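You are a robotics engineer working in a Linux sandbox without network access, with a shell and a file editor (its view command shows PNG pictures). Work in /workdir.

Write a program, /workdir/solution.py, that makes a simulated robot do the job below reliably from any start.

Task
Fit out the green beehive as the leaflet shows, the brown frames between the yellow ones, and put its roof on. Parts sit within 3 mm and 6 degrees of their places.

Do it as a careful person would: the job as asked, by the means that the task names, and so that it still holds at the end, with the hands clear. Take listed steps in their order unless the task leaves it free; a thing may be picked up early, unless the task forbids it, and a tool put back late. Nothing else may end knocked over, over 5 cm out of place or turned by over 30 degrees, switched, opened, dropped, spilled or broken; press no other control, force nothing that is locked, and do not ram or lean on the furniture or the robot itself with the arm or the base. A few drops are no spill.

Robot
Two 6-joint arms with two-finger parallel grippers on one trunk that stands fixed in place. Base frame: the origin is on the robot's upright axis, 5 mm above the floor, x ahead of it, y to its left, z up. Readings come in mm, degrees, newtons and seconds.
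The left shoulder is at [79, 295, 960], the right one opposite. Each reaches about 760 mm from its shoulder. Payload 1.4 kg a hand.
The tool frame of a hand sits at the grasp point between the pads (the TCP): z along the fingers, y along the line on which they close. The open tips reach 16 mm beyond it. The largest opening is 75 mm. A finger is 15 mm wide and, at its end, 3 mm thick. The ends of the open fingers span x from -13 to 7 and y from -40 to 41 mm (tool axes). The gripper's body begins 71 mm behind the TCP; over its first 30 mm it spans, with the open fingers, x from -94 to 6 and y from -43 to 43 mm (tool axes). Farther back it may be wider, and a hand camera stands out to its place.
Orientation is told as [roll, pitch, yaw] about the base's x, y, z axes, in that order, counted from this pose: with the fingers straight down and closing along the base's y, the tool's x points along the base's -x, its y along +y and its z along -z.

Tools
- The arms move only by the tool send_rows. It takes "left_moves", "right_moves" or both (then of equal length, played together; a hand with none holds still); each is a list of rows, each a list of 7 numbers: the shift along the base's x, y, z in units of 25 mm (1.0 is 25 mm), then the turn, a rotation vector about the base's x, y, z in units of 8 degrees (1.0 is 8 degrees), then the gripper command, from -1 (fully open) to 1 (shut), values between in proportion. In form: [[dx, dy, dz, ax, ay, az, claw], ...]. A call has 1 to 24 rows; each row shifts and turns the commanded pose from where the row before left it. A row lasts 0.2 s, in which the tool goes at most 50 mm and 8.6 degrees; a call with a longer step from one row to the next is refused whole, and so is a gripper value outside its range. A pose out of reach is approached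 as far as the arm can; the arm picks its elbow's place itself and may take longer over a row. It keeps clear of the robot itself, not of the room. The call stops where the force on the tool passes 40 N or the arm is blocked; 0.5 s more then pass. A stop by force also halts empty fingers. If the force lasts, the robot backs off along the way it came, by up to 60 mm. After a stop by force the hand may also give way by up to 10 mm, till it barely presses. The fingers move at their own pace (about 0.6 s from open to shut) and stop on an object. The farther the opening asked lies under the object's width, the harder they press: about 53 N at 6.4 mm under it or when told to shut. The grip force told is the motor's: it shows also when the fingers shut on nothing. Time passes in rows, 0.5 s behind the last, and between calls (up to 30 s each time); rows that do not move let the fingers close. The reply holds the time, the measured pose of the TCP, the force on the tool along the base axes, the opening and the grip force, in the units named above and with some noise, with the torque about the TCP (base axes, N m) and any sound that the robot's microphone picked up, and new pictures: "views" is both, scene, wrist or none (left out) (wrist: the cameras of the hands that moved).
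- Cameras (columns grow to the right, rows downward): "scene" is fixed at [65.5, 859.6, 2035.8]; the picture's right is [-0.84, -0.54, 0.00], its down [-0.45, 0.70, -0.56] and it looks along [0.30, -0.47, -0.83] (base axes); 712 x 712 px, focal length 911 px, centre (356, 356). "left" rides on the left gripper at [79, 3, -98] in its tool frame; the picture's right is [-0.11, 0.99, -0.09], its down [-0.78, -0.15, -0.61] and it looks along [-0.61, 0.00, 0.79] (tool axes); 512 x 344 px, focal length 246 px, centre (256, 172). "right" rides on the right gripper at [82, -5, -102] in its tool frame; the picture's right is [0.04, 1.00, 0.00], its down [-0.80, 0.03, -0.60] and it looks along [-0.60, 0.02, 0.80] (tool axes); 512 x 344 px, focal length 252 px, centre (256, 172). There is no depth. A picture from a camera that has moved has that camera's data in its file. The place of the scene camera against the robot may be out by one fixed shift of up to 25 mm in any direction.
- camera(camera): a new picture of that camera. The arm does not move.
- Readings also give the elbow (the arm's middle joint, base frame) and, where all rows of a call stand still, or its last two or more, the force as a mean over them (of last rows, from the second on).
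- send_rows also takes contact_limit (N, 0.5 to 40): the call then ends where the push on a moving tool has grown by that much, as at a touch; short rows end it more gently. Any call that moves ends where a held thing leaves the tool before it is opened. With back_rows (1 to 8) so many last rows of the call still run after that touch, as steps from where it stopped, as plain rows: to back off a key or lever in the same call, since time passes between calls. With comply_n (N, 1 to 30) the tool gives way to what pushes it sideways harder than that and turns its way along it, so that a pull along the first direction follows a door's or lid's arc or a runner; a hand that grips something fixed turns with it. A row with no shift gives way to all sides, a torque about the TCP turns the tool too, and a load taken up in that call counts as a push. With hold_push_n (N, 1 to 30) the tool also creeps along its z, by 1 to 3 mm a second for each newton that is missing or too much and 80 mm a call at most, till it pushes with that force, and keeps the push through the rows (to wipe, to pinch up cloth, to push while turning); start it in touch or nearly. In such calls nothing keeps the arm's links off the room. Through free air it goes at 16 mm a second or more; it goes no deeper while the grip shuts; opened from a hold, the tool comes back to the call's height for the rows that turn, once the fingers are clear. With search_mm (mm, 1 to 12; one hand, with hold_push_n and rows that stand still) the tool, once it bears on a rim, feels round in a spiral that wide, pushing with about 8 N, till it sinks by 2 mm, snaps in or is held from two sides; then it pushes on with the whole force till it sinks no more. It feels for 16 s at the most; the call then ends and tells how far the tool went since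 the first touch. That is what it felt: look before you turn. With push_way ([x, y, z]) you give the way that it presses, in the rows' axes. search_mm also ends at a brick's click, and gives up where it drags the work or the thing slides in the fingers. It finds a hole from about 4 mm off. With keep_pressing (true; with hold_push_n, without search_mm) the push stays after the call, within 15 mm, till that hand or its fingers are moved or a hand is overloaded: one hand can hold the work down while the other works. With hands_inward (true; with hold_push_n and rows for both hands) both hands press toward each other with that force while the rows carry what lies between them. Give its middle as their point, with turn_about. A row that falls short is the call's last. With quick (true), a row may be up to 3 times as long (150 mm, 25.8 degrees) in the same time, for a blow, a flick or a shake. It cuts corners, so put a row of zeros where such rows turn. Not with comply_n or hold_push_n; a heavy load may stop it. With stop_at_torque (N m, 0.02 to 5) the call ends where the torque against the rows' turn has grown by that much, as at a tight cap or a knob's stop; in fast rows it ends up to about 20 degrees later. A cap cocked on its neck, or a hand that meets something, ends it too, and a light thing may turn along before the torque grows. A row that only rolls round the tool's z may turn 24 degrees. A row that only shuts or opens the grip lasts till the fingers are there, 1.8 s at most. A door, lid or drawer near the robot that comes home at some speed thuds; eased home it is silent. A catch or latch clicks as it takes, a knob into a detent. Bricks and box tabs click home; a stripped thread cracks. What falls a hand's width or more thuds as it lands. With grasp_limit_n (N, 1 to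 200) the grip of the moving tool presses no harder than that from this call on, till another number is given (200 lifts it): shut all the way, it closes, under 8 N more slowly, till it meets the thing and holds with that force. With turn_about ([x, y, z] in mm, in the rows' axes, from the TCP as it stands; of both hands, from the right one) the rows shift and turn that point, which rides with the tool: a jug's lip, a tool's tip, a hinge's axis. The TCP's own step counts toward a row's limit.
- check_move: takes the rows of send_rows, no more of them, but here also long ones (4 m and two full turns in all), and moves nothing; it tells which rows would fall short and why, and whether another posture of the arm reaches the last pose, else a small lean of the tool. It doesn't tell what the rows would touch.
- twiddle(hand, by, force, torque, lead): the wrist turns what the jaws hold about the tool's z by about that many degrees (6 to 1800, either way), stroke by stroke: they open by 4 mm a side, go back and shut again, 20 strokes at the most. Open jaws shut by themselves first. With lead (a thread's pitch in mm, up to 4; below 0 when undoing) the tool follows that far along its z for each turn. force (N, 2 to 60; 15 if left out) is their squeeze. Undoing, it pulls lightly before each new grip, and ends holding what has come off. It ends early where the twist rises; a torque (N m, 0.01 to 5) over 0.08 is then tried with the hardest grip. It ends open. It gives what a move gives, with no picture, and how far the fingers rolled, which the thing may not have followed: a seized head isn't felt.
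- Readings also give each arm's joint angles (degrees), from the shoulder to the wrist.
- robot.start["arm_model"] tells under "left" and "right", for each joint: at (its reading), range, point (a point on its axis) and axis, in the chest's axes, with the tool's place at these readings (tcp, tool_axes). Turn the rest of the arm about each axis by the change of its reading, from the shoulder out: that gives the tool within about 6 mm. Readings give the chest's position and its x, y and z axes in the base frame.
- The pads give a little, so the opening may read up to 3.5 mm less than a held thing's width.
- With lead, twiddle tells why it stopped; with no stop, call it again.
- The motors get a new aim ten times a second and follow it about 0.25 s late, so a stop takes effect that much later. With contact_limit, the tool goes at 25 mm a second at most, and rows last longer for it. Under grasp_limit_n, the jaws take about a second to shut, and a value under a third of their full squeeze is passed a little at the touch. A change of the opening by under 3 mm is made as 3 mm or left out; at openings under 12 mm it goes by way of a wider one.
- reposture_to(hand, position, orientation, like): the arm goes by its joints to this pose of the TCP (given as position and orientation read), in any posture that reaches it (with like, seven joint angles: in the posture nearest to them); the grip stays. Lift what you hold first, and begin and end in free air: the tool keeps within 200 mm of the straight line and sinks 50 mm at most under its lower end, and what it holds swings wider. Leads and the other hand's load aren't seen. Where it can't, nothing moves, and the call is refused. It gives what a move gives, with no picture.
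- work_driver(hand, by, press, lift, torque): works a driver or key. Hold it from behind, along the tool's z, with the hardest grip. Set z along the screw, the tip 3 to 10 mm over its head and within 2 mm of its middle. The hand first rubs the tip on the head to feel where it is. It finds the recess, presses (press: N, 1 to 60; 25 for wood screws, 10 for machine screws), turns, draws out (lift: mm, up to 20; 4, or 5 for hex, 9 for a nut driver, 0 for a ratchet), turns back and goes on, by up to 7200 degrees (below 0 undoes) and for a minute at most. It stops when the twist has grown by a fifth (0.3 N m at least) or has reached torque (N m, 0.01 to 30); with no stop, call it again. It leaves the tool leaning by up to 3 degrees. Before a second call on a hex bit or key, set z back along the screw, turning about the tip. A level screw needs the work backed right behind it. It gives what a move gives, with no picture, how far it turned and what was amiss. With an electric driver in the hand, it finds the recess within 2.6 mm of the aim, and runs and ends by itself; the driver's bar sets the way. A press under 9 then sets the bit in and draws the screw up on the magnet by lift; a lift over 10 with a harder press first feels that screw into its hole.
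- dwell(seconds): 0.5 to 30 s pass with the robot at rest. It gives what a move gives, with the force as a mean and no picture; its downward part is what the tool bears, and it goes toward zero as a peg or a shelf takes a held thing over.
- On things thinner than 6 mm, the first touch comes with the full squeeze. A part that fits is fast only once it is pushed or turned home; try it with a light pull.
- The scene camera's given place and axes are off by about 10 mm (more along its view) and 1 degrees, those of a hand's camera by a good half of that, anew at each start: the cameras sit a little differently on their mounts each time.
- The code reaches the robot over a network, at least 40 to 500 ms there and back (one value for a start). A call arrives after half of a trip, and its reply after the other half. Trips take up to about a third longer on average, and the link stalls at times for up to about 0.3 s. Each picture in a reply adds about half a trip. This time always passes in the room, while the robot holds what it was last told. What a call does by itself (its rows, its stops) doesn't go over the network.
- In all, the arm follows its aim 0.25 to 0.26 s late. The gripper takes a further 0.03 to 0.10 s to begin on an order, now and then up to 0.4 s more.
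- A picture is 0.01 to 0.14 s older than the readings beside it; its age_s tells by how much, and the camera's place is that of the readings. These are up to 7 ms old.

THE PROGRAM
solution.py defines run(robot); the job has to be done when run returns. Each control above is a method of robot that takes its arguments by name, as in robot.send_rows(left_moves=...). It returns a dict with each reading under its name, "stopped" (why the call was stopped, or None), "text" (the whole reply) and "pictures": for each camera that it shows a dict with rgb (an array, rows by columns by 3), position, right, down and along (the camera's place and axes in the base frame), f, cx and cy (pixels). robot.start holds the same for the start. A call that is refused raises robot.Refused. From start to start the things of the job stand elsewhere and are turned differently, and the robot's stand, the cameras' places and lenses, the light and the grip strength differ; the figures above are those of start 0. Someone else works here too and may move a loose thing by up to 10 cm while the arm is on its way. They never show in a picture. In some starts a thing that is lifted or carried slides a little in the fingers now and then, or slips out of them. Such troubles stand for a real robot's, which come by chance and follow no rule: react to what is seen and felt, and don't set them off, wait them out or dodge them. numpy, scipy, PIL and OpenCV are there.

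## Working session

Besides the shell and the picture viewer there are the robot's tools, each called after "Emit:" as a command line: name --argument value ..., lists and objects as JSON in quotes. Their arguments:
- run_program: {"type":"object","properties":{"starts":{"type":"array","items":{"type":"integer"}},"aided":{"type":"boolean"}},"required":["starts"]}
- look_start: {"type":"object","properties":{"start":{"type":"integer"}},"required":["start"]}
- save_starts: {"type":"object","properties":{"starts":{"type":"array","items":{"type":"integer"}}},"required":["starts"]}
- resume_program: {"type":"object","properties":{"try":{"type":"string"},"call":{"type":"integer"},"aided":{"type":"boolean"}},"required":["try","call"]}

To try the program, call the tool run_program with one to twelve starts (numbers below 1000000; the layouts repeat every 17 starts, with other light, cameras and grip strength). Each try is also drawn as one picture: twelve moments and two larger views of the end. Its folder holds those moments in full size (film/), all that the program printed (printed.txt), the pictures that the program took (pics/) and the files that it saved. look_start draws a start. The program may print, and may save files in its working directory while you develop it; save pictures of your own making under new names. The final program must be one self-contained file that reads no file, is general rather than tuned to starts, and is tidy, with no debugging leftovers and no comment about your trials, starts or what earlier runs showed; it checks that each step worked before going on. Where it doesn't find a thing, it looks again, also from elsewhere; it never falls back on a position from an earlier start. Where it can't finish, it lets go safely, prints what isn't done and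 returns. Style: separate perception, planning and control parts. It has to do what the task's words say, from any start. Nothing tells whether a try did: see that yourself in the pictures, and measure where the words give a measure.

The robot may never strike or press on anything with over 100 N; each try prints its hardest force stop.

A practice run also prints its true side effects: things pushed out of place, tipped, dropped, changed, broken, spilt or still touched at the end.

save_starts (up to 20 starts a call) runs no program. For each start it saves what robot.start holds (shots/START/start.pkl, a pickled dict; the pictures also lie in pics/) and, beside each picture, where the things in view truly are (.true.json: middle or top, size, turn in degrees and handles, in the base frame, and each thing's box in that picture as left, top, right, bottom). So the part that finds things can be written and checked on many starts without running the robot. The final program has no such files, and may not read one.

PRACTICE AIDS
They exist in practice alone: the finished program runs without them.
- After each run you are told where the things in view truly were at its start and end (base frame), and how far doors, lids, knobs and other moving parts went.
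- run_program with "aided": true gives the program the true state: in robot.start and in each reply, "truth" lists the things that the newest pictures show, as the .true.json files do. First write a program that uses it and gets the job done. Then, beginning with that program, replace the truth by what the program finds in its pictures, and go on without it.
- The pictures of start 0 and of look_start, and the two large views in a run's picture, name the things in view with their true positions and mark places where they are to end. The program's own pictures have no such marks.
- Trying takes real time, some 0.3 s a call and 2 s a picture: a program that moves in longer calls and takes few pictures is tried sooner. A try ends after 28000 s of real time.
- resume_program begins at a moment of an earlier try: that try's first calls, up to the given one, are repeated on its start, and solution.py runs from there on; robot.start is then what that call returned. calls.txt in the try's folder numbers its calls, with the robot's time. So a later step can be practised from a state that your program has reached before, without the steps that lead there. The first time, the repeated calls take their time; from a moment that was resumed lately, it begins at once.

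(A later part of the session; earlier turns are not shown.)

```bash
cd /workdir; cat src/a_geometry.py src/b_shapes.py
```

```text
"""Fit out the model beehive as its leaflet shows, and put the roof on.

The file has five parts:
  models      the geometry of the robot and of the kit,
  perception  one Kalman filter over the arms' errors and all poses, fed by edges in the pictures,
  planning    grasps, hand-overs, viewpoints and paths that touch nothing,
  control     arm motion that allows for the friction in the joints,
  the job     the leaflet's steps, each checked before the next.

Lengths are in mm and angles in radians unless a name says otherwise. Poses are 4 x 4 matrices and
twists are (shift, rotation vector). The world frame has the base's axes, with z = 0 on the table top.
"""
import itertools
from contextlib import contextmanager, suppress
from dataclasses import dataclass, replace
from types import SimpleNamespace

import cv2
import numpy as np
from scipy.linalg import block_diag
from scipy.spatial.transform import Rotation

# ======================================================================================================
# Models: poses
# ======================================================================================================

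DEG = np.pi / 180
X, Y, Z = np.eye(3)
BOTH_WAYS = (-1, 1)


def placed(position=(0, 0, 0), rotation=np.eye(3)):
    position, rotation = np.asarray(position, float), np.asarray(rotation, float)
    pose = np.zeros(np.broadcast_shapes(position.shape[:-1], rotation.shape[:-2]) + (4, 4))
    pose[..., :3, :3], pose[..., :3, 3], pose[..., 3, 3] = rotation, position, 1
    return pose


def turned(axis, angle):
    """A turn about the x, y or z axis (0, 1 or 2)."""
    i, j = (axis + 1) % 3, (axis + 2) % 3
    pose = np.zeros(np.shape(angle) + (4, 4))
    pose[..., axis, axis] = pose[..., 3, 3] = 1
    pose[..., i, i] = pose[..., j, j] = np.cos(angle)
    pose[..., j, i] = np.sin(angle)
    pose[..., i, j] = -pose[..., j, i]
    return pose


def moved(twist):
    twist = np.array(twist, float)
    return placed(twist[..., :3], Rotation.from_rotvec(twist[..., 3:]).as_matrix())


def twist_of(pose):
    return np.concatenate([pose[..., :3, 3], Rotation.from_matrix(pose[..., :3, :3]).as_rotvec()], -1)


def inverse(pose):
    back = pose[..., :3, :3].swapaxes(-1, -2)
    return placed(-(back @ pose[..., :3, 3:])[..., 0], back)


def carry(pose, points):
    return points @ pose[..., :3, :3].swapaxes(-1, -2) + pose[..., None, :3, 3]


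def adjoint(pose):
    """Maps a twist in the frame `pose` to the same motion told in the outer frame."""
    (x, y, z), rotation = pose[:3, 3], pose[:3, :3]
    out = np.zeros((6, 6))
    out[:3, :3] = out[3:, 3:] = rotation
    out[:3, 3:] = np.array([[0, -z, y], [z, 0, -x], [-y, x, 0]]) @ rotation
    return out


def length(vectors):
    return np.linalg.norm(vectors, axis=-1)


def unit(vectors):
    return vectors / (length(vectors)[..., None] + 1e-12)


def grid(*axes):
    return np.array(list(itertools.product(*axes)), float)


def between(first, last, count):
    """Poses on the straight way from `first` to `last`, both included."""
    return first @ moved(np.outer(np.linspace(0, 1, count), twist_of(inverse(first) @ last)))


# ======================================================================================================
# Models: the robot
# ======================================================================================================

SIDES = {'left': 1, 'right': -1}
SHOULDERS = {hand: np.array([60.0, 300 * side, 960]) for hand, side in SIDES.items()}
# For each joint: the offset from the joint before, the axis, and the sense of the turn.
LINKS = [((0, 0, 0), 2, 1), ((20, 0, 0), 1, 1), ((0, 0, 264), 1, 1),
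         ((-60, 0, 245), 1, 1), ((0, 0, 74), 0, -1), ((0, 0, 0), 2, -1)]
FLANGE_TO_TOOL = placed((44, 0, 166.3))
JOINT_LOW = np.array([-145, -86, 22, -88, -88, -118]) * DEG
JOINT_HIGH = np.array([145, 116, 173, 88, 88, 118]) * DEG
# The link that bears a mass, the mass's place on it, and its kilograms.
MASSES = [(1, (0, 0, 132), 1.47), (2, (-54, 0, 122), 0.98), (3, (-55, 0, 62), 0.47),
          (4, (0, 0, 0), 0.40), (5, (0, 0, 75), 0.55)]
FULL_GAP = 75.0
PAD_MIDDLE = np.array([-1.5, 0, 9])
# Sections through a finger in the tool frame: z, x of its back and its front, and its thickness.
FINGER = np.array([[16.3, -5.7, 5.1, 2.3], [9, -12.8, 7.1, 2.3], [0, -20, 6.7, 4.2], [-10, -27.4, 6.7, 5.9],
                   [-20, -36.5, 7.1, 9.1], [-30, -49, 7.2, 13.4], [-40, -63, 7.2, 17.6],
                   [-49, -93, 7.2, 21.2], [-62, -94, 7.2, 23]])


def link_frames(joints):
    """The frames of the six links and of the tool, from the foot of the arm."""
    frame, frames = np.eye(4), []
    for index, (offset, axis, sense) in enumerate(LINKS):
        step = turned(axis, sense * joints[..., index])
        step[..., :3, 3] = offset
        frame = frame @ step
        frames.append(frame)
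    return np.stack(frames + [frame @ FLANGE_TO_TOOL], -3)


def joint_twists(frames):
    """One row for each joint: the twist that a turn of it gives, in the frame that `frames` are in."""
    axes = np.stack([sense * frames[..., i, :3, axis] for i, (_, axis, sense) in enumerate(LINKS)], -2)
    return np.concatenate([np.cross(frames[..., :6, :3, 3], axes), axes], -1)


def gravity_torques(frames):
    """The torque in N m that the arm's own weight puts on each joint."""
    twists = joint_twists(frames)
    torques = np.zeros(twists.shape[:-1])
    for link, place, mass in MASSES:
        point = carry(frames[..., link, :, :], np.array([place]))
        rise = twists[..., 2] + twists[..., 3] * point[..., 1] - twists[..., 4] * point[..., 0]
        torques[..., :link + 1] -= 9.81e-3 * mass * rise[..., :link + 1]
    return torques


def solve_joints(tool):
    """The joint angles for tool poses told from the foot of the arm; NaN where they are too far."""
    wrist = (tool @ inverse(FLANGE_TO_TOOL))[..., :3, 3]
    swing = np.arctan2(wrist[..., 1], wrist[..., 0])
    in_plane = turned(2, -swing) @ tool
    pitch = np.arctan2(in_plane[..., 0, 2], in_plane[..., 2, 2]) % (2 * np.pi)
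    out = length(wrist[..., :2]) - 20 - 74 * np.sin(pitch)
    up = wrist[..., 2] - 74 * np.cos(pitch)
    upper, fore = 264, np.hypot(60, 245)
    cosine = (out ** 2 + up ** 2 - upper ** 2 - fore ** 2) / (2 * upper * fore)
    bend = np.arccos(np.where(np.abs(cosine) > 1.05, np.nan, np.clip(cosine, -1, 1)))
    shoulder = np.arctan2(out, up) - np.arctan2(fore * np.sin(bend), upper + fore * cosine)
    elbow = bend + np.arctan2(60, 245)
    rest = turned(1, -pitch) @ in_plane
    return np.stack([swing, shoulder, elbow, pitch - shoulder - elbow,
                     np.arctan2(rest[..., 1, 2], rest[..., 2, 2]),
                     np.arctan2(rest[..., 0, 1], rest[..., 0, 0])], -1)


def joint_room(joints):
    """How far the joint nearest to a limit is from it; negative where there is no such posture."""
    return np.nan_to_num(np.minimum(joints - JOINT_LOW, JOINT_HIGH - joints).min(-1), nan=-1.0)


def ball_row(first, last, radius, count):
    return np.c_[np.linspace(first, last, count), np.full(count, radius)]


def gripper_balls(gap, camera):
    """Balls (x, y, z, radius) in the tool frame that fill the gripper and its camera."""
    balls = []
    for z in (14.8, 10, 5, 0, -6, -13, -21, -30, -41, -58):
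        back, front, thickness = (np.interp(-z, -FINGER[:, 0], FINGER[:, i]) for i in (1, 2, 3))
        radius = thickness / 2 + 0.3
        for side in BOTH_WAYS:
            y = side * (gap / 2 + radius)
            balls.append(ball_row((back + 0.7 * radius, y, z), (front - 0.8 * radius, y, z), radius, 4))
    balls += [ball_row((-85, y, -80), (-3, y, -80), 12, 5) for y in (-32, -11, 11, 32)]
    housing = camera + (6, 0, -10)
    balls += [ball_row((-44, 0, -105), (-44, 0, -170), 32, 3), [[-82, 0, -97, 16]],
              ball_row((0, 0, -124), housing, 8, 5), [[*housing, 20]]]
    return np.vstack(balls)


def gripper_blocks(gap):
    """Corner sets in the tool frame whose convex hulls cover the fingers and their carriage."""
    blocks = [grid((-94, 8), np.multiply(BOTH_WAYS, max(52, gap / 2 + 26)), (-60, -90))]
    for side in BOTH_WAYS:
        sections = [grid((back, front), (side * gap / 2, side * (gap / 2 + thickness)), (z,))
                    for z, back, front, thickness in FINGER]
        blocks += [np.vstack(pair) for pair in zip(sections, sections[1:])]
    return blocks


LINK_BALLS = {1: ball_row((0, 0, 0), (0, 0, 264), 46, 7),
              2: ball_row((-60, 0, 40), (-60, 0, 245), 40, 6),
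              3: np.array([[0, 0, 35, 36], [-45, 0, 45, 36], [-68, 0, 74, 40]])}
# The bench that bears the arms, in the base frame: lowest and highest corner.
TRUNK = np.array([[-200.0, -460, 805], [160, 460, 895]])


# ======================================================================================================
# Models: the kit
# ======================================================================================================

# Looks of each material as (log brightness, log red/green, log green/blue): the mean on faces that are
# turned up, the mean on the others, and the spread.
MATERIALS = {
    'table': ((-0.50, 0.14, 0.32), (-0.50, 0.14, 0.32), (0.40, 0.06, 0.08)),
    'black': ((-2.00, 0.03, 0.12), (-2.00, 0.03, 0.12), (0.30, 0.10, 0.12)),
    'robot': ((-1.40, 0.02, 0.03), (-1.40, 0.02, 0.03), (0.45, 0.09, 0.12)),
    'green': ((-0.85, -0.22, 0.46), (-1.05, -0.23, 0.51), (0.50, 0.09, 0.12)),
    'liner': ((-0.70, 0.18, 0.40), (-0.70, 0.18, 0.40), (0.45, 0.09, 0.13)),
    'metal': ((-0.75, -0.02, 0.13), (-0.86, 0.10, 0.30), (0.38, 0.09, 0.12)),
    'lid': ((-0.65, 0.11, 0.17), (-0.78, 0.12, 0.28), (0.30, 0.07, 0.11)),
    'blue': ((-0.75, -0.38, -0.35), (-1.24, -0.34, -0.34), (0.55, 0.20, 0.18)),
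    'cork': ((-0.85, 0.38, 0.49), (-1.35, 0.41, 0.52), (0.30, 0.07, 0.11)),
    'handle': ((-0.65, 0.31, 0.45), (-1.15, 0.40, 0.50), (0.28, 0.08, 0.11)),
    'board': ((-0.80, 0.28, 0.22), (-1.55, 0.36, 0.29), (0.30, 0.09, 0.10)),
    'pale': ((-0.15, 0.07, 0.19), (-0.80, 0.20, 0.37), (0.33, 0.07, 0.10)),
    'wood': ((-1.21, 0.33, 0.43), (-1.42, 0.40, 0.47), (0.42, 0.08, 0.13)),
    'dark wood': ((-1.30, 0.36, 0.42), (-1.60, 0.36, 0.38), (0.40, 0.09, 0.16)),
    'white': ((-0.08, 0.01, 0.03), (-0.65, 0.08, 0.15), (0.28, 0.06, 0.10)),
    'yellow': ((-0.45, 0.11, 0.97), (-1.00, 0.23, 1.04), (0.38, 0.10, 0.26)),
    'brown': ((-0.90, 0.47, 0.33), (-1.50, 0.54, 0.37), (0.35, 0.11, 0.12)),
    'any bar': ((-0.66, 0.29, 0.62), (-1.30, 0.39, 0.70), (0.40, 0.22, 0.36)),
    'comb': ((-0.70, 0.24, 0.48), (-1.20, 0.27, 0.44), (0.58, 0.12, 0.16)),
    'grating': ((-0.50, 0.06, 0.12), (-1.10, 0.15, 0.25), (0.50, 0.10, 0.17)),
    'vent': ((-0.45, 0.04, 0.08), (-1.00, 0.15, 0.26), (0.38, 0.07, 0.11)),
    'orange': ((-0.65, 0.44, 0.82), (-1.20, 0.70, 0.86), (0.28, 0.12, 0.25)),
    'red': ((-0.99, 1.02, 0.13), (-1.55, 1.13, 0.26), (0.32, 0.26, 0.14)),
}
MATERIAL_INDEX = {name: index for index, name in enumerate(MATERIALS)}
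BOX, POST, HOLE = range(3)


def box(xs, ys, zs, material):
    low, high = np.sort([xs, ys, zs]).T
    return BOX, low, high, MATERIAL_INDEX[material]


def slab(width, depth, zs, material):
    return box((-width / 2, width / 2), (-depth / 2, depth / 2), zs, material)


def post(diameter, zs, material, at=(0, 0), kind=POST):
    """An upright cylinder; as a HOLE it is bored through the first solid of its shape."""
    half = np.array(BOTH_WAYS) * diameter / 2
    return (kind,) + box(at[0] + half, at[1] + half, zs, material)[1:]


class Shape:
    """A union of boxes and upright cylinders, with sample points along their edges."""

    SPACING = 2.0

    def __init__(self, solids):
        self.kind, self.low, self.high, self.material = (np.array(column) for column in zip(*solids))
        self.bounds = np.array([self.low.min(0), self.high.max(0)])
        self.middle = self.bounds.mean(0)
        self.core = np.average((self.low + self.high) / 2, 0, np.prod(self.high - self.low, 1))
        self.radius = length(self.bounds[1] - self.middle)
        lines = [line for solid in zip(self.kind, self.low, self.high) for line in self._lines(*solid)]
        self.edge_points, self.edge_ways = (np.vstack(column) for column in zip(*lines))
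        hull = np.vstack([points[np.unique(np.r_[0:len(points):8, -1])] for points, _ in lines])
        self.skin = hull[np.unique(np.round(hull / 4), axis=0, return_index=True)[1]]

    def _straight(self, first, last):
        count = max(1, int(length(last - first) / self.SPACING))
        shares = (np.arange(count)[:, None] + 0.9) / (count + 0.8)
        return first + shares * (last - first), np.tile(unit(last - first), (count, 1))

    def _lines(self, kind, low, high):
        if kind == BOX:
            corners = grid(*zip(low, high))
            return [self._straight(a, b) for a, b in itertools.combinations(corners, 2) if (a != b).sum() == 1]
        radius = (high[0] - low[0]) / 2
        angles = np.linspace(0, 2 * np.pi, int(2 * np.pi * radius / self.SPACING), endpoint=False)
        spokes = np.c_[np.cos(angles), np.sin(angles), 0 * angles]
        return [(np.r_[low[:2] + radius, z] + radius * spokes, np.cross(Z, spokes)) for z in (low[2], high[2])]

    def edges(self, eye):
        """Points and directions of the edges, with the outlines of the cylinders as seen from `eye`."""
        lines = [(self.edge_points, self.edge_ways)]
        for low, high in zip(self.low[self.kind == POST], self.high[self.kind == POST]):
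            radius = (high[0] - low[0]) / 2
            away = eye[:2] - low[:2] - radius
            for side in BOTH_WAYS:
                angle = np.arctan2(away[1], away[0]) + side * np.arccos(radius / max(length(away), radius))
                foot = low[:2] + radius * (1 + np.array([np.cos(angle), np.sin(angle)]))
                lines.append(self._straight(np.r_[foot, low[2]], np.r_[foot, high[2]]))
        return [np.vstack(column) for column in zip(*lines)]

    def cast(self, eye, rays):
        """For each ray: how far it goes, and the material and the outward normal where it ends."""
        rays = np.where(np.abs(rays) < 1e-9, 1e-9, rays)
        first, second = ((bound - eye).T[:, None] / rays.T[..., None]
                         for bound in (self.low + 0.02, self.high - 0.02))
        near, far = np.minimum(first, second), np.maximum(first, second)
        for i in np.flatnonzero(self.kind != BOX):
            away = eye[:2] - (self.low[i, :2] + self.high[i, :2]) / 2
            radius = (self.high[i, 0] - self.low[i, 0]) / 2 + (0.05 if self.kind[i] == HOLE else -0.05)
            a, b = (rays[:, :2] ** 2).sum(1), rays[:, :2] @ away
            square = b * b - a * (away @ away - radius ** 2)
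            root = np.where(square > 0, np.sqrt(np.abs(square)), -1e3)
            near[:2, :, i], far[:2, :, i] = (-b - root) / a, (-b + root) / a
        entry = near.max(0)
        for i in np.flatnonzero(self.kind == HOLE):
            inside = (entry[:, 0] >= near[0, :, i]) & (entry[:, 0] <= far[0, :, i])
            entry[inside, 0] = near[0, inside, 0] = far[0, inside, i]
            entry[:, i] = np.inf
        entry[(entry > far.min(0)) | (entry < 0)] = np.inf
        each, solid = np.arange(len(rays)), entry.argmin(1)
        normals = -np.sign(rays) * np.eye(3)[near[:, each, solid].argmax(0)]
        return entry[each, solid], self.material[solid], normals

    def distance(self, points):
        """The signed distance of points from the shape, its holes taken as filled."""
        solid = self.kind != HOLE
        half = (self.high - self.low)[solid] / 2
        offsets = np.abs(points[:, None] - self.low[solid] - half)
        posts = self.kind[solid] == POST
        offsets[:, posts, 0], offsets[:, posts, 1] = length(offsets[:, posts, :2]), 0
        return outside(offsets - half).min(1)


def outside(excess):
    """The signed distance from a box, given by how much a point exceeds its half sizes."""
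    return length(np.maximum(excess, 0)) + np.minimum(excess.max(-1), 0)


# The hive's frame has its origin under the middle of the box, the feeder's end at +x, the front at -y.
FRONT, RIM, LEDGE = -70.0, 142.5, 119.0
ENTRANCE_X, VENT_X = -50.2, 55.4
FEED_HOLE, CELL_HOLE = (79.4, 30.1), (-56.2, 0)


def hive_solids():
    solids = [slab(245.2, 140, (0, 14.1), 'green')]
    spacers = [(-105, -100), (-79.8, -66.1), (-45.8, -32.1), (-11.7, 2.2), (22.2, 33.1), (47.5, 69.2),
               (89.5, 105.5)]
    for side in BOTH_WAYS:
        def pair(a, b, middle=0.0):
            return middle + side * a, middle + side * b
        solids += [box((-122.6, 122.6), pair(63.3, 70), (0, RIM), 'green'),
                   box(pair(116.1, 122.6), (-70, 70), (0, RIM), 'green'),
                   box((-116.1, 116.1), pair(54.1, 63.3), (14.1, LEDGE), 'liner'),
                   box(pair(106.8, 116.1), (-63.3, 63.3), (14.1, 134.9), 'liner'),
                   box(pair(29.3, 42.2, ENTRANCE_X), (FRONT, FRONT - 32.3), (1.4, 7.2), 'metal'),
                   box(pair(35.8, 42.2, ENTRANCE_X), (FRONT, FRONT - 32.3), (7.2, 14.2), 'metal'),
                   box(pair(29.3, 42.2, ENTRANCE_X), (FRONT, FRONT - 28.1), (14.2, 17.1), 'metal')]
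        solids += [box(xs, pair(54.1, 63.3), (LEDGE, 125.7), 'metal') for xs in spacers]
        for x in (ENTRANCE_X, VENT_X):
            solids += [box(pair(20.95, 25.1, x), (FRONT, FRONT - 5.55), (21.2, 59.2), 'metal'),
                       box(pair(16.1, 25.1, x), (FRONT - 5.55, FRONT - 8.2), (21.2, 55.4), 'metal')]
    for x in (ENTRANCE_X, VENT_X):
        solids += [box((x - 25.1, x + 25.1), (FRONT, FRONT - 8.2), (18.4, 21.2), 'metal'),
                   box((x - 13, x + 13), (FRONT, FRONT - 0.2), (23.2, 41.5), 'black')]
    return solids


def rack_solids():
    solids = [slab(194, 128, (0, 4.6), 'wood')]
    for ys in ((-64, -55.4), (55.4, 64)):
        solids.append(box((-97, 97), ys, (92, 112), 'wood'))
        for side in BOTH_WAYS:
            solids.append(box((88 * side, 97 * side), ys, (4.6, 92), 'wood'))
            solids += [box((a * side, b * side), ys, (112, 116.7), 'wood') for a, b in ((8, 27.5), (48.5, 65.5),
                                                                                       (87, 97))]
    return solids


def feeder_solids():
    solids = [slab(46.4, 100.2, (0, 4.3), 'blue')]
    for side in BOTH_WAYS:
        solids += [box((21.3 * side, 23.2 * side), (-50.1, 50.1), (0, 83.7), 'blue'),
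                   box((-23.2, 23.2), (48.3 * side, 50.1 * side), (0, 83.7), 'blue'),
                   box((-8.8, 8.8), (50.1 * side, 61.9 * side), (70, 83.7), 'blue')]
    return solids


def frame_solids(material):
    return [slab(17.8, 123.9, (91.9, 105.7), material), slab(17.7, 97.7, (0, 91.9), 'comb')]


def slide_solids(material):
    return [slab(39.9, 4, (0, 59.9), material), box((-6.7, 6.7), (-21.7, -2), (44.4, 59.5), material)]


SHAPES = {name: Shape(solids) for name, solids in {
    'hive': hive_solids(),
    'rack': rack_solids(),
    'holder': [slab(120, 50, (0, 5.1), 'dark wood'), box((-60, 60), (-3.8, 2.2), (5.1, 28), 'dark wood'),
               box((-60, 60), (7.5, 13.6), (5.1, 28), 'dark wood')],
    'landing board': [slab(70, 52, (0, 5.2), 'white'), box((-14.6, 14.6), (-26, -16.4), (5.2, 21.2), 'white')],
    'entrance slide': slide_solids('yellow'),
    'vent slide': slide_solids('vent'),
    'feeder': feeder_solids(),
    'float': [slab(38.3, 91.5, (0, 6.7), 'cork'), post(11.8, (6.7, 75), 'handle')],
    'excluder': [slab(12, 124, (103.3, 116.8), 'white'), slab(3.4, 105.1, (0, 103.3), 'grating')],
    'any frame': frame_solids('any bar'),
    'brood frame': frame_solids('brown'),
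    'honey frame': frame_solids('yellow'),
    'crown board': [slab(229.5, 124.3, (0, 7.5), 'board'), slab(43.5, 15.3, (7.5, 25.2), 'pale'),
                    post(31.9, (0, 7.5), 'board', FEED_HOLE, HOLE), post(22.9, (0, 7.5), 'board', CELL_HOLE, HOLE)],
    'feed bung': [post(39.6, (8.4, 23.8), 'red'), post(29.8, (0, 8.4), 'red')],
    'cell plug': [post(30.7, (8.4, 23.6), 'orange'), post(21, (0, 8.4), 'orange')],
    'roof': [slab(98.7, 16, (39.5, 60.7), 'handle'), slab(261.6, 156.6, (33.5, 39.5), 'lid'),
             slab(262, 156.8, (0, 33.5), 'green')],
}.items()}
```

```bash
cd /workdir; cat src/c_belief.py
```

```text
# ======================================================================================================
# Perception: what is believed about the arms, the cameras and the things
# ======================================================================================================

USUAL_TABLE_HEIGHT = 740.0


class Belief:
    """The mean and covariance of all unknowns. Each owner of some of them holds a slot."""

    def __init__(self):
        self.mean, self.cov = np.zeros(0), np.zeros((0, 0))

    def add(self, spread, mean=0.0):
        first = len(self.mean)
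        self.mean = np.r_[self.mean, np.broadcast_to(mean, len(spread))]
        self.cov = block_diag(self.cov, np.diag(np.square(spread)))
        return slice(first, len(self.mean))

    def fade(self, slot, kept, fresh):
        """Keeps the share `kept` of a slot's value and adds the covariance `fresh`."""
        self.mean[slot] *= kept
        self.cov[slot] *= kept
        self.cov[:, slot] *= kept
        self.cov[slot, slot] += fresh

    def observe(self, slopes, misses, noise, gate=np.inf):
        """Takes in measurements that miss what was expected, unless they miss it beyond belief."""
        doubt = slopes @ self.cov @ slopes.T + noise
        if misses @ np.linalg.solve(doubt, misses) < gate:
            gain = np.linalg.solve(doubt, slopes @ self.cov).T
            self.mean, self.cov = self.mean + gain @ misses, self.cov - gain @ doubt @ gain.T

    def columns(self, slot, block):
        out = np.zeros((len(block), len(self.mean)))
        out[:, slot] = block
        return out


class Frame:
    """An uncertain pose, fixed to its parent or, with none, to the table."""

    def __init__(self, belief):
        self.belief, self.slot = belief, belief.add(np.zeros(6))
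        self.parent, self.anchor = None, None

    @property
    def known(self):
        return self.anchor is not None and (self.parent is None or self.parent.known)

    @property
    def local_pose(self):
        return self.anchor @ moved(self.belief.mean[self.slot])

    @property
    def pose(self):
        return self.parent.pose @ self.local_pose if self.parent else self.local_pose

    def jacobian(self):
        """How the frame moves in the world, as a twist, with each unknown."""
        own = self.belief.columns(self.slot, adjoint(self.pose))
        return own + self.parent.jacobian() if self.parent else own

    def put(self, pose, spread, parent=None, about=None):
        self.parent, self.anchor = parent, inverse(parent.pose) @ pose if parent else pose
        self.belief.fade(self.slot, 0, 0)
        self.loosen(spread, about)

    def loosen(self, spread, about=None):
        """Adds doubt, in mm and degrees, along the axes of `about`; else along the world's axes."""
        about = placed(self.pose[:3, 3]) if about is None else about
        root = adjoint(inverse(self.pose) @ about) * np.multiply(spread, [1, 1, 1, DEG, DEG, DEG])
        self.belief.fade(self.slot, 1, root @ root.T)


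class Thing(Frame):
    def __init__(self, belief, name, scale_slot):
        super().__init__(belief)
        self.name, self.scale_slot = name, scale_slot
        self.misses = 0

    @property
    def shape(self):
        return SHAPES[self.name]

    @property
    def scale(self):
        return self.belief.mean[self.scale_slot][0]

    @property
    def skin(self):
        return self.shape.skin * self.scale

    @property
    def corners(self):
        return grid(*self.shape.bounds.T) * self.scale

    @property
    def middle_pose(self):
        return self.pose @ placed(self.shape.middle * self.scale)

    @property
    def middle(self):
        return self.middle_pose[:3, 3]

    @property
    def stack(self):
        """The thing with all that it rests on."""
        return [self] + (self.parent.stack if isinstance(self.parent, Thing) else [])

    def stir(self, amount):
        """Adds the doubt, of about so many mm, that comes of being held or touched."""
        if isinstance(self.parent, ArmModel):
            self.loosen(amount * np.array([1, 0.3, 1, 0.5, 1.5, 0.5]), self.parent.pose @ placed(PAD_MIDDLE))
        else:
            tips, turns = 0.5 * (self.parent is not None), 45 / self.shape.radius
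            self.loosen(amount * np.array([1, 1, tips, tips * turns, tips * turns, turns]), placed(self.middle))


def overlap(first, first_pose, second, second_pose):
    """How deep two things at these poses reach into each other; below 0, how far they are apart."""
    pairs = (first, first_pose), (second, second_pose)
    return -min(solid.shape.distance(carry(inverse(place) @ pose, thing.skin) / solid.scale).min()
                for (thing, pose), (solid, place) in (pairs, pairs[::-1]))


@dataclass
class Posture:
    joints: np.ndarray
    gap: float
    play: float = 0.0  # where in its free play the first joint lies, from -1 to 1
    strain: np.ndarray = 0.0  # the torques that the joints bear beside the arm's weight


class ArmModel:
    """Where an arm truly is, given its readings. As a frame it stands for the tool."""

    WOBBLE = np.r_[[1.3] * 3, [0.2 * DEG] * 3]
    PLAY = 0.15 * DEG
    GIVE = np.array([0, 0.045, 0.025, 0.45, 0.6, 0]) * DEG  # for a N m
    known = True

    def __init__(self, belief, hand, base):
        self.belief, self.hand = belief, hand
        self.foot = Frame(belief)
        self.foot.put(base.pose @ placed(SHOULDERS[hand]) @ turned(1, -0.7 * DEG), (15, 10, 6, 0.2, 0.5, 0.1), base)
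        self.zeros = belief.add(np.array([0.6, 0.6, 0.5, 3, 2.2, 2.5]) * DEG)
        self.give = belief.add(np.array([0, 0.03, 0.03, 0.25, 0.3, 0]) * DEG, self.GIVE)
        self.play = belief.add([0.08 * DEG], self.PLAY)
        self.tool_error = belief.add([1.5] * 3 + [0.4 * DEG] * 3, (0.6, 0, -1, 0, 0, 0))
        self.wobble = belief.add(self.WOBBLE)
        self.posture = None
        self.camera_mount = None

    def trust_reading(self):
        """The errors of the foot and the joints mostly cancel at the fingertips, in an easy posture."""
        read = self.foot.parent.pose @ placed(SHOULDERS[self.hand]) @ link_frames(self.posture.joints)[6]
        slopes = (adjoint(placed(-read[:3, 3])) @ (self.jacobian() - self.foot.parent.jacobian()))[:3]
        self.belief.observe(slopes, (read - self.pose)[:3, 3], np.diag([3, 5, 3]) ** 2)

    def take_posture(self, posture):
        """The error that the model leaves is alike in postures that are near each other."""
        if self.posture is not None:
            way = length(posture.joints - self.posture.joints)
            kept = np.exp(-way ** 2 - 0.06 * min(1, way / (0.5 * DEG)))
            self.belief.fade(self.wobble, kept, np.diag((1 - kept ** 2) * self.WOBBLE ** 2))
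        self.posture = posture

    def _bend(self, joints):
        mean, torques = self.belief.mean, gravity_torques(link_frames(joints))
        bend = mean[self.zeros] + mean[self.give] * (torques + self.posture.strain)
        bend[..., 0] += mean[self.play][0] * self.posture.play
        bend[..., 3:5] += 0.1 * DEG * np.tanh(torques[..., 3:5] / 0.03)
        return bend

    def _tool_offset(self):
        return moved(self.belief.mean[self.tool_error] + self.belief.mean[self.wobble])

    def frames(self, joints):
        frames = self.foot.pose @ link_frames(joints + self._bend(joints))
        frames[..., 6, :, :] = frames[..., 6, :, :] @ self._tool_offset()
        return frames

    def joints_for(self, tool):
        """The readings at which the tool truly has these poses."""
        true = solve_joints(inverse(self.foot.pose) @ tool @ inverse(self._tool_offset()))
        return true - self._bend(true - self._bend(true))

    @property
    def pose(self):
        return self.frames(self.posture.joints)[6]

    def jacobian(self):
        frames = self.frames(self.posture.joints)
        twists, out = joint_twists(frames).T, self.foot.jacobian()
        out[:, self.zeros] = twists
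        out[:, self.give] = twists * (gravity_torques(frames) + self.posture.strain)
        out[:, self.play] = twists[:, :1] * self.posture.play
        out[:, self.tool_error] = out[:, self.wobble] = adjoint(frames[6])
        return out

    def velocities(self, spots):
        """For each joint: how points of the world that ride on the tool move as it turns."""
        twists = joint_twists(self.frames(self.posture.joints))[:, None]
        return twists[..., :3] + np.cross(twists[..., 3:], spots)

    def balls(self, joints, gap):
        """Middles and radii of balls that fill the arm; those of the links come first."""
        frames = self.frames(joints)
        groups = {**LINK_BALLS, 6: gripper_balls(gap, self.camera_mount[:3, 3])}
        middles = [carry(frames[..., link, :, :], balls[:, :3]) for link, balls in groups.items()]
        return np.concatenate(middles, -2), np.concatenate([balls[:, 3] for balls in groups.values()])


class World:
    """The robot and the things on the table."""

    def __init__(self):
        self.belief = belief = Belief()
        self.base = Frame(belief)
        self.base.put(placed(-USUAL_TABLE_HEIGHT * Z), (0, 0, 12, 0, 0, 0))
        self.arms = {hand: ArmModel(belief, hand, self.base) for hand in SIDES}
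        self.scene_camera = Frame(belief)
        kit_scale, holder_scale = belief.add([0.05], 1), belief.add([0.05], 1)
        names = [name for name in SHAPES if 'frame' not in name] + ['any frame'] * 4
        self.things = [Thing(belief, name, holder_scale if name == 'holder' else kit_scale) for name in names]
        self.table = np.array([[400.0, 0], [500, -200], [500, 200]])  # corners of what is known to be table

    def __getitem__(self, name):
        return self.named(name)[0]

    def named(self, name):
        return [thing for thing in self.things if thing.name == name]

    def known(self):
        return [thing for thing in self.things if thing.known]

    def family(self, parent):
        """A thing with all that rests in or on it."""
        return [parent] + [thing for child in self.known() if child.parent is parent
                           for thing in self.family(child)]

    def note_table(self):
        """Wherever things stand, there is table."""
        corners = [carry(thing.pose, thing.corners)[:, :2] for thing in self.known() if thing.parent is None]
        self.table = cv2.convexHull(np.vstack(corners + [self.table]).astype(np.float32))[:, 0]

    def overhang(self, points):
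        """How far points lie beyond what is known to be table."""
        sides = unit(np.roll(self.table, -1, 0) - self.table) @ [[0, -1], [1, 0]]
        return (points[..., :2] @ sides.T - (self.table * sides).sum(1)).max(-1)

    def held_by(self, arm):
        return next((thing for thing in self.known() if thing.parent is arm), None)

    def other(self, arm):
        return next(other for other in self.arms.values() if other is not arm)

    def save(self):
        return self.belief.mean.copy(), self.belief.cov.copy(), [(t.parent, t.anchor) for t in self.things]

    def restore(self, saved):
        self.belief.mean, self.belief.cov = saved[0].copy(), saved[1].copy()
        for thing, (parent, anchor) in zip(self.things, saved[2]):
            thing.parent, thing.anchor = parent, anchor

    @contextmanager
    def at(self, postures):
        """Thinks of the arms as in these postures for a while."""
        now = {hand: arm.posture for hand, arm in self.arms.items()}
        for hand, arm in self.arms.items():
            arm.take_posture(postures[hand])
        try:
            yield
        finally:
            for hand, arm in self.arms.items():
                arm.take_posture(now[hand])


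def read_tool(reply, hand):
    """The tool pose as the motors tell it, from the foot of the arm."""
    rotation = Rotation.from_euler('xyz', reply[hand + '_orientation'], degrees=True).as_matrix()
    return placed(reply[hand + '_position'] - SHOULDERS[hand], rotation @ np.diag([-1, 1, -1]))


def read_joints(reply, hand):
    """The joint angles, made finer than their rounded readings with the help of the tool's."""
    side, angles = SIDES[hand], reply[hand + '_joint angles']
    joints = DEG * np.array([-side * angles[0], angles[1], angles[3], angles[4],
                             side * (angles[5] - 90), side * angles[6]])
    frames = link_frames(joints)
    weights = np.array([10, 10, 10, 1e3, 1e3, 1e3])
    slopes = joint_twists(inverse(frames[6]) @ frames) * weights
    miss = twist_of(inverse(frames[6]) @ read_tool(reply, hand)) * weights
    return joints + np.linalg.solve(slopes @ slopes.T + 2e6 * np.eye(6), slopes @ miss)


def read_camera(shot):
    """The pose that a picture's data give its camera in the base frame."""
    axes = np.transpose([shot['right'], shot['down'], shot['along']])
    return placed(shot['position'], Rotation.from_matrix(axes).as_matrix())
```

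```bash
cd /workdir; sed -n 1,380p src/d_vision.py
```

```text
# ======================================================================================================
# Perception: pictures and the edges in them
# ======================================================================================================

# A surface is a material on a face that is turned up (even index) or is not (odd index).
SURFACE_MEAN = np.array([look[side] for look in MATERIALS.values() for side in (0, 1)], np.float32)
SURFACE_SPREAD = np.repeat(np.array([look[2] for look in MATERIALS.values()], np.float32), 2, 0)
TABLE_SURFACE, ROBOT_SURFACE = 0, 2 * MATERIAL_INDEX['robot']
LOOK_AXES = np.array([[1 / 3, 1, 0], [1 / 3, -1, 1], [1 / 3, 0, -1]], np.float32)


def look_of(colours):
    return np.log(np.clip(colours, 0, 1) + np.float32(0.08)) @ LOOK_AXES


class Picture:
    """A picture from a camera that sits at `mount` on `carrier`, an arm or a fixed frame."""

    def __init__(self, shot, carrier, mount, postures=None, palette=SURFACE_MEAN):
        self.colours = np.sqrt(cv2.GaussianBlur(np.asarray(shot['rgb'], np.float32) ** 2, (0, 0), 0.6)) / 255
        self.focal, self.centre = shot['f'], np.array([shot['cx'], shot['cy']]) - 0.5
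        self.size = np.array(self.colours.shape[1::-1])
        self.carrier, self.mount, self.postures = carrier, mount, postures
        self.hidden = np.zeros(self.colours.shape[:2], np.uint8)
        self.surface_mean = palette.copy()

    @property
    def pose(self):
        return self.carrier.pose @ self.mount

    def pixels(self, points):
        """Where points that are given in the camera's frame show."""
        return points[..., :2] / np.maximum(points[..., 2:], 1) * self.focal + self.centre

    def rays(self, pixels):
        return unit(np.c_[(pixels - self.centre) / self.focal, np.ones(len(pixels))])

    def shows(self, points):
        pixels = self.pixels(points)
        inside = (points[:, 2] > 30) & (pixels > 4).all(1) & (pixels < self.size - 5).all(1)
        columns, rows = pixels[inside].astype(int).T
        inside[inside] = self.hidden[rows, columns] == 0
        return inside

    def sees(self, points, camera, scene):
        """Which points of the world nothing hides from the camera."""
        visible = self.shows(carry(inverse(camera), points))
        ways = points[visible] - camera[:3, 3]
        visible[visible] = cast_rays(camera[:3, 3], unit(ways), scene)[0] > length(ways) - 3
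        return visible

    def looks_at(self, points, camera):
        columns, rows = np.round(self.pixels(carry(inverse(camera), points))).astype(int).T
        return look_of(self.colours[rows, columns])

    def sample(self, pixels, manner=cv2.INTER_LINEAR):
        return cv2.remap(self.colours, pixels.astype(np.float32), None, manner, borderMode=cv2.BORDER_REPLICATE)

    def likeness(self, looks, surface):
        apart = (((looks - self.surface_mean[surface]) / SURFACE_SPREAD[surface]) ** 2).sum(-1)
        # Whatever lies beyond the table counts as table, so any colour is a little like it.
        return 1 / np.square(np.square(1 + apart / 8)) + np.float32(0.06) * (surface == TABLE_SURFACE)

    def rather(self, looks, surface, rival):
        """From 0 to 1: how much the looks are those of `surface` and not of `rival`."""
        own = self.likeness(looks, surface)
        return own / (own + 0.3 * self.likeness(looks, rival) + 0.04)

    def hide_block(self, corners, rim):
        corners = corners[corners[:, 2] > 10]
        if len(corners) > 2:
            hull = cv2.convexHull(np.round(self.pixels(corners)).astype(np.int32))
            cv2.fillConvexPoly(self.hidden, hull, 1)
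            cv2.polylines(self.hidden, [hull], True, 1, 2 * rim)

    def hide_robot(self, world):
        view = inverse(self.pose)
        for arm in world.arms.values():
            own = arm is self.carrier
            for block in gripper_blocks(arm.posture.gap):
                self.hide_block(carry(view @ arm.pose, block), 3 if own else 5)
            middles, radii = arm.balls(arm.posture.joints, arm.posture.gap)
            for middle, radius in zip(carry(view, middles), radii):
                if middle[2] > 1.2 * radius and radius > (35 if own else 8):
                    self.hide_block(middle + 1.1 * radius * unit(grid(*[(-1, 0, 1)] * 3)), 1)
        self.hide_block(carry(view @ world.base.pose, grid(*np.linspace(*TRUNK, 9).T)), 1)

    def learn_table_colour(self):
        points = carry(inverse(self.pose), grid(range(280, 760, 12), range(-450, 500, 12), [0]))
        points = points[self.shows(points)]
        if len(points) > 150:
            looks = look_of(self.sample(self.pixels(points)[None]))[0]
            usual = self.likeness(looks, TABLE_SURFACE) - 0.059
            for _ in range(6):
                weights = (self.likeness(looks, TABLE_SURFACE) - 0.059) ** 2 * usual ** 0.2 * np.exp(looks[:, 0])
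                self.surface_mean[TABLE_SURFACE, 1:] = weights @ looks[:, 1:] / weights.sum()


def find_palette(world, pictures):
    """The looks of the surfaces to the camera that took the pictures. Those not seen get its colour cast."""
    scene, materials, shifts = [(thing, thing.pose) for thing in world.known()], [], []
    for picture in pictures:
        with world.at(picture.postures):
            camera = picture.pose
        rays = picture.rays(grid(*(range(0, size, 4) for size in picture.size)))
        rays = rays[picture.shows(100 * rays)]
        surfaces = cast_rays(camera[:3, 3], rays @ camera[:3, :3].T, scene)[1]
        materials.append(surfaces // 2)
        shifts.append(picture.looks_at(100 * rays, np.eye(4))[:, 1:] - SURFACE_MEAN[surfaces, 1:])
    materials, shifts = np.concatenate(materials), np.vstack(shifts)
    own = {material: np.median(shifts[materials == material], 0) for material in range(1, len(MATERIALS))
           if (materials == material).sum() > 60}
    cast, palette = np.median([(0, 0), *own.values()], 0), SURFACE_MEAN.copy()
    palette[:, 1:] += np.repeat([0.3 * cast + 0.7 * own.get(index, cast) for index in range(len(MATERIALS))], 2, 0)
    return palette


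def cast_rays(eye, rays, scene):
    """How far each ray goes among the (thing, pose) pairs of `scene`, and the surface that it meets."""
    depths = np.where(rays[:, 2] < 0, (eye[2] + 2) / np.maximum(-rays[:, 2], 1e-3), 1e6)
    normals, materials = np.tile(Z, (len(rays), 1)), np.zeros(len(rays), int)
    for thing, pose in scene:
        rotation, scale = pose[:3, :3], thing.scale
        to_middle, radius = pose[:3, 3] + rotation @ thing.shape.middle * scale - eye, thing.shape.radius * scale
        along = rays @ to_middle
        near = np.flatnonzero((to_middle @ to_middle - along ** 2 < radius ** 2)
                              & (along > -radius) & (along - radius < depths))
        if len(near):
            depth, material, normal = thing.shape.cast((eye - pose[:3, 3]) @ rotation / scale,
                                                       rays[near] @ rotation)
            first = depth * scale < depths[near]
            near = near[first]
            depths[near], materials[near], normals[near] = depth[first] * scale, material[first], \
                normal[first] @ rotation.T
    return depths, 2 * materials + (normals[:, 2] < 0.6), normals


class Outline:
    """The edge points that a thing at `pose` would show, about `spacing` pixels apart.

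    Each has its place on the thing, its pixel, a step across the edge (a pixel, or half a mm if that is
    more), the surfaces `width` steps to either side, and a weight that is small where another edge runs close by.
    """

    def __init__(self, picture, camera, thing, pose, scene, width=2.2, spacing=4.0):
        self.picture, self.thing = picture, thing
        view, eye = inverse(camera) @ pose, camera[:3, 3]
        points, ways = thing.shape.edges(inverse(view)[:3, 3] / thing.scale)
        seen = carry(view, points * thing.scale)
        pixels = picture.pixels(seen)
        along = picture.pixels(seen + ways @ view[:3, :3].T) - pixels
        thinned = (np.arange(len(points)) * 0.618) % 1 < length(along) * Shape.SPACING / spacing
        keep = np.flatnonzero(thinned & picture.shows(seen))
        keep = keep[cast_rays(eye, unit(seen[keep]) @ camera[:3, :3].T, scene)[0] > length(seen[keep]) - 0.6]
        across = unit(along[keep]) @ [[0, 1], [-1, 0]] * np.maximum(0.5 * picture.focal / seen[keep, 2:], 1)
        probes = np.vstack([pixels[keep] + across * step for step in (-width, -0.4, 0.4, width)])
        depths, surfaces, normals = cast_rays(eye, picture.rays(probes) @ camera[:3, :3].T, scene)
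        depths, surfaces, normals = depths.reshape(4, -1), surfaces.reshape(4, -1), normals.reshape(4, -1, 3)
        new_material = np.diff(surfaces // 2, axis=0) != 0
        new_face = new_material | (length(np.diff(normals, axis=0)) > 0.5)
        weights = np.where(~new_face[0] & ~new_face[2], 1, 0.25 * (new_material[1] & (new_material.sum(0) == 1)))
        real = (new_face[1] | (np.abs(depths[1] - depths[2]) > 25)) & (weights > 0)
        self.points, self.pixels, self.across = points[keep][real], pixels[keep][real], across[real]
        self.sides, self.weights = surfaces[[0, 3]][:, real], weights[real] * np.where(new_material[1], 1, 0.5)[real]


def side_evidence(picture, sides, before, after):
    """From 0 to 1: whether these colours are those expected before and after an edge."""
    return (picture.rather(look_of(before), sides[0], sides[1]) + 0.04) \
        * (picture.rather(look_of(after), sides[1], sides[0]) + 0.04)


def rough_scores(outline, pixels, width):
    """For many placings (rows of `pixels`) of an outline: the summed evidence of edges within `width`."""
    before, after = (outline.picture.sample(pixels + side * width * outline.across) for side in BOTH_WAYS)
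    contrast = (length(before - after) / (0.25 + np.maximum(before, after).max(-1))) ** 2
    return (side_evidence(outline.picture, outline.sides, before, after) * contrast / (contrast + 0.01)) \
        @ outline.weights


class Matches:
    """The few best edges that the picture has across each point of an outline, up to `reach` pixels off."""

    def __init__(self, outline, reach):
        self.outline, self.gauge = outline, outline.across / length(outline.across)[:, None] ** 2
        step = 0.5 if reach < 8 else 1.0
        rim = round(2.5 / step)
        offsets = np.arange(-int(reach / step) - rim, int(reach / step) + rim + 1) * step
        line = outline.pixels[:, None] + outline.across[:, None] * offsets[:, None]
        along = outline.across[:, None, ::-1] * (1, -1)
        colours = sum(outline.picture.sample(line + along * aside, cv2.INTER_CUBIC) for aside in (-1.2, 0, 1.2)) / 3
        # A lens blurs the light, which is about the square of the colour, so an edge lies where that is steepest.
        slope, light_slope = (length(np.gradient(values, step, axis=1)) for values in (colours, colours ** 2))
        before, here, after = (light_slope[:, rim + i:len(offsets) - rim + i] for i in (-1, 0, 1))
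        contrast = (slope / (0.25 + colours.max(2)))[:, rim:-rim] ** 2
        evidence = side_evidence(outline.picture, outline.sides[..., None], colours[:, :-2 * rim],
                                 colours[:, 2 * rim:])
        evidence *= contrast / (contrast + 0.002) * (here >= before) * (here > after)
        peaks = offsets[rim:-rim] + step * np.clip((before - after) / np.minimum(before + after - 2 * here, -1e-9),
                                                   -1, 1) / 2
        best = np.argsort(-evidence, 1)[:, :4]
        self.offsets, self.evidence = np.take_along_axis(peaks, best, 1), np.take_along_axis(evidence, best, 1)

    def pull(self, pixels, blur):
        """For the points now at `pixels`: how far off the edges lie, and how much each counts."""
        misses = self.offsets - ((pixels - self.outline.pixels) * self.gauge).sum(1)[:, None]
        odds = self.evidence * np.exp(-0.5 * (misses / blur) ** 2)
        total = odds.sum(1)
        return (odds * misses).sum(1) / (total + 1e-12), total / (total + 0.1) * self.outline.weights

    def slopes(self, seen):
        """How far across its edge each point moves in the picture for a mm in the camera's frame."""
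        gauge = self.gauge
        return np.c_[gauge, -(gauge * seen[:, :2]).sum(1) / seen[:, 2]] * self.outline.picture.focal / seen[:, 2:]


def find_camera_mount(shots, told):
    """Where a hand's camera sits in the tool frame, from pictures of its open fingers."""
    picture = Picture({**shots[0], 'rgb': np.mean([shot['rgb'] for shot in shots], 0)}, None, told)
    z, back, front, thickness = FINGER[:-1].T
    rim = np.vstack([np.c_[front, FULL_GAP / 2 + thickness, z][::-1], np.c_[back, 0 * z + FULL_GAP / 2, z][:5]])
    half = np.vstack([np.linspace(a, b, 9)[1:-1] for a, b in zip(rim, rim[1:])])
    ways = np.repeat(unit(np.diff(rim, axis=0)), 7, 0)
    points, ways = np.vstack([half, half * (1, -1, 1)]), np.vstack([ways, ways * (-1, 1, -1)])

    def outline_from(mount):
        pixels, ahead = (picture.pixels(carry(inverse(mount), spots)) for spots in (points, points + ways))
        return SimpleNamespace(picture=picture, pixels=pixels, across=unit(ahead - pixels) @ [[0, 1], [-1, 0]],
                               sides=np.tile([[ROBOT_SURFACE], [TABLE_SURFACE]], len(points)),
                               weights=np.ones(len(points)))

    mounts = placed(grid(np.arange(-22, 23, 2), np.arange(-14, 15, 2), np.arange(-22, 23, 2))) @ told
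    mount = mounts[rough_scores(outline_from(told), picture.pixels(carry(inverse(mounts), points)), 4).argmax()]
    stiffness = np.diag([6.0 ** -2] * 3 + [(0.3 * DEG) ** -2] * 3)
    for reach in (7, 3):
        matches = Matches(outline_from(mount), reach)
        for blur in np.geomspace(0.5 * reach, 0.8, 6):
            seen = carry(inverse(mount), points)
            misses, weights = matches.pull(picture.pixels(seen), blur)
            slopes = -np.c_[matches.slopes(seen), np.cross(seen, matches.slopes(seen))]
            weighted = slopes.T * weights * 0.3 / blur ** 2
            mount = mount @ moved(np.linalg.solve(weighted @ slopes + stiffness,
                                                  weighted @ misses - stiffness @ twist_of(inverse(told) @ mount)))
    return mount


# ======================================================================================================
# Perception: following the things, and finding them
# ======================================================================================================

@dataclass
class Support:
    """How many edge points of a thing were expected in a picture, and how many were found."""
    expected: float = 0.0
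    found: float = 0.0

    def __add__(self, other):
        return Support(self.expected + other.expected, self.found + other.found)

    @property
    def share(self):
        return self.found / (self.expected + 2)

    @property
    def merit(self):
        return self.found - 0.6 * self.expected

    def under(self, share):
        return self.expected > 20 and self.share < share


def total(supports):
    return sum(supports, Support())


class Tracker:
    """Corrects the belief by the edges that a picture shows."""

    def __init__(self, world):
        self.world, self.belief = world, world.belief
        self.random = np.random.default_rng(0)

    def outlines(self, picture, things, **manner):
        camera, poses = picture.pose, {thing: thing.pose for thing in self.world.known()}
        outlines = [Outline(picture, camera, thing, poses[thing], poses.items(), **manner) for thing in things]
        return [outline for outline in outlines if outline.weights.sum() > 4]

    def absorb(self, picture, things=None, least_share=0.35):
        """Returns each thing's Support. A picture that fits badly as a whole leaves the belief as it was."""
        with self.world.at(picture.postures):
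            outlines = self.outlines(picture, things or self.world.known())
            links = {outline.thing: self._link(picture, outline.thing) for outline in outlines}
            doubts = {outline.thing: self._doubt(outline, links[outline.thing]) for outline in outlines}
            before, supports, things = self.belief.mean.copy(), {}, list(links)
            if not things:
                return supports
            if max(doubts.values()) > 4:
                self._align_roughly(picture, {thing: links[thing] for thing in things if doubts[thing] > 3},
                                    max(doubts.values()))
            for reach in (7, 3):
                matches = [Matches(outline, reach) for outline in self.outlines(picture, things)]
                for blur in np.geomspace(0.45 * reach, 0.8, 5):
                    gain = self._step(picture, matches, links, blur, before, supports)
                things = [thing for thing in things if supports.get(thing, Support()).share > 0.25]
            if total(supports.values()).share > least_share:
                self.belief.cov = (gain + gain.T) / 2
            else:
                self.belief.mean = before
            return supports

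    def _link(self, picture, thing):
        """How the thing's pose against the camera, about its middle, and its size go with the unknowns."""
        motion = adjoint(inverse(thing.middle_pose)) @ (thing.jacobian() - picture.carrier.jacobian())
        return np.vstack([motion, self.belief.columns(thing.scale_slot, [[1]])])

    def _doubt(self, outline, link):
        """By about how many pixels the outline may be off."""
        thing, picture = outline.thing, outline.picture
        variances = np.diag(link @ self.belief.cov @ link.T)
        spread = np.sqrt(variances[:3].sum() + variances[3:].sum() * thing.shape.radius ** 2 / 2)
        return spread * picture.focal / max(length(thing.middle - picture.pose[:3, 3]), thing.shape.radius)

    def _align_roughly(self, picture, links, doubt):
        """Moves the mean to the best of many draws from the belief, drawn ever closer round the best."""
        values, vectors = np.linalg.eigh(self.belief.cov)
        root, view = vectors * np.sqrt(np.maximum(values, 0)), inverse(picture.pose)
        spread, best = 1.2, np.zeros((1, len(root)))
        outlines = self.outlines(picture, list(links), width=4, spacing=9)
        while spread * doubt > 1.5:
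            draws = np.vstack([best, np.resize(best, (400, len(root)))
                               + spread * self.random.normal(size=(400, len(root))) @ root.T])
            scores = np.zeros(len(draws))
            for outline in outlines:
                thing, changes = outline.thing, draws @ links[outline.thing].T
                points = outline.points * (thing.scale + changes[:, 6:, None]) - thing.shape.middle * thing.scale
                pixels = picture.pixels(carry(view @ thing.middle_pose @ moved(changes[:, :6]), points))
                scores += rough_scores(outline, pixels, np.clip(0.4 * spread * doubt, 2.5, 8))
            spread, best = 0.6 * spread, draws[np.argsort(-scores)[:8]]
        self.belief.mean = self.belief.mean + best[0]

    def _step(self, picture, all_matches, links, blur, before, supports):
        """One Gauss-Newton step of the Kalman update; returns the covariance that would follow."""
        belief, view = self.belief, inverse(picture.pose)
        information, push = np.zeros_like(belief.cov), np.zeros_like(before)
        for matches in all_matches:
            outline, thing = matches.outline, matches.outline.thing
            to_camera, arms = view @ thing.middle_pose, (outline.points - thing.shape.middle) * thing.scale
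            seen = carry(to_camera, arms)
            misses, weights = matches.pull(picture.pixels(seen), blur)
            supports[thing] = Support(outline.weights.sum(), weights.sum())
            slopes = matches.slopes(seen) @ to_camera[:3, :3]
            slopes = np.c_[slopes, np.cross(arms, slopes), (slopes * outline.points).sum(1)]
            weighted = slopes.T * weights / blur ** 2
            # The edge points of one thing err together by this much, however many they are.
            common = (0.15 + 0.2 * length(to_camera[:3, 3]) / picture.focal) \
                / np.r_[1, 1, 1, [thing.shape.radius] * 3, thing.shape.radius / 2]
            weighted = links[thing].T @ np.linalg.solve(np.eye(7) + weighted @ slopes * common ** 2, weighted)
            information += weighted @ slopes @ links[thing]
            push += weighted @ misses
        gain = np.linalg.solve(np.eye(len(before)) + belief.cov @ information, belief.cov)
        belief.mean = before + gain @ (push + information @ (belief.mean - before))
        return gain


WORK_AREA = np.array([[200.0, -620], [860, 680]])
UPRIGHT = np.eye(4)[None]


def around(point, reach):
    return point[:2] + np.array([[-reach], [reach]])


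class Finder:
    """Looks in some pictures for a thing, with all that rests in it, where the belief does not have it."""

    CELL = 5.0

    def __init__(self, tracker, thing, pictures, least_share=0.58):
```

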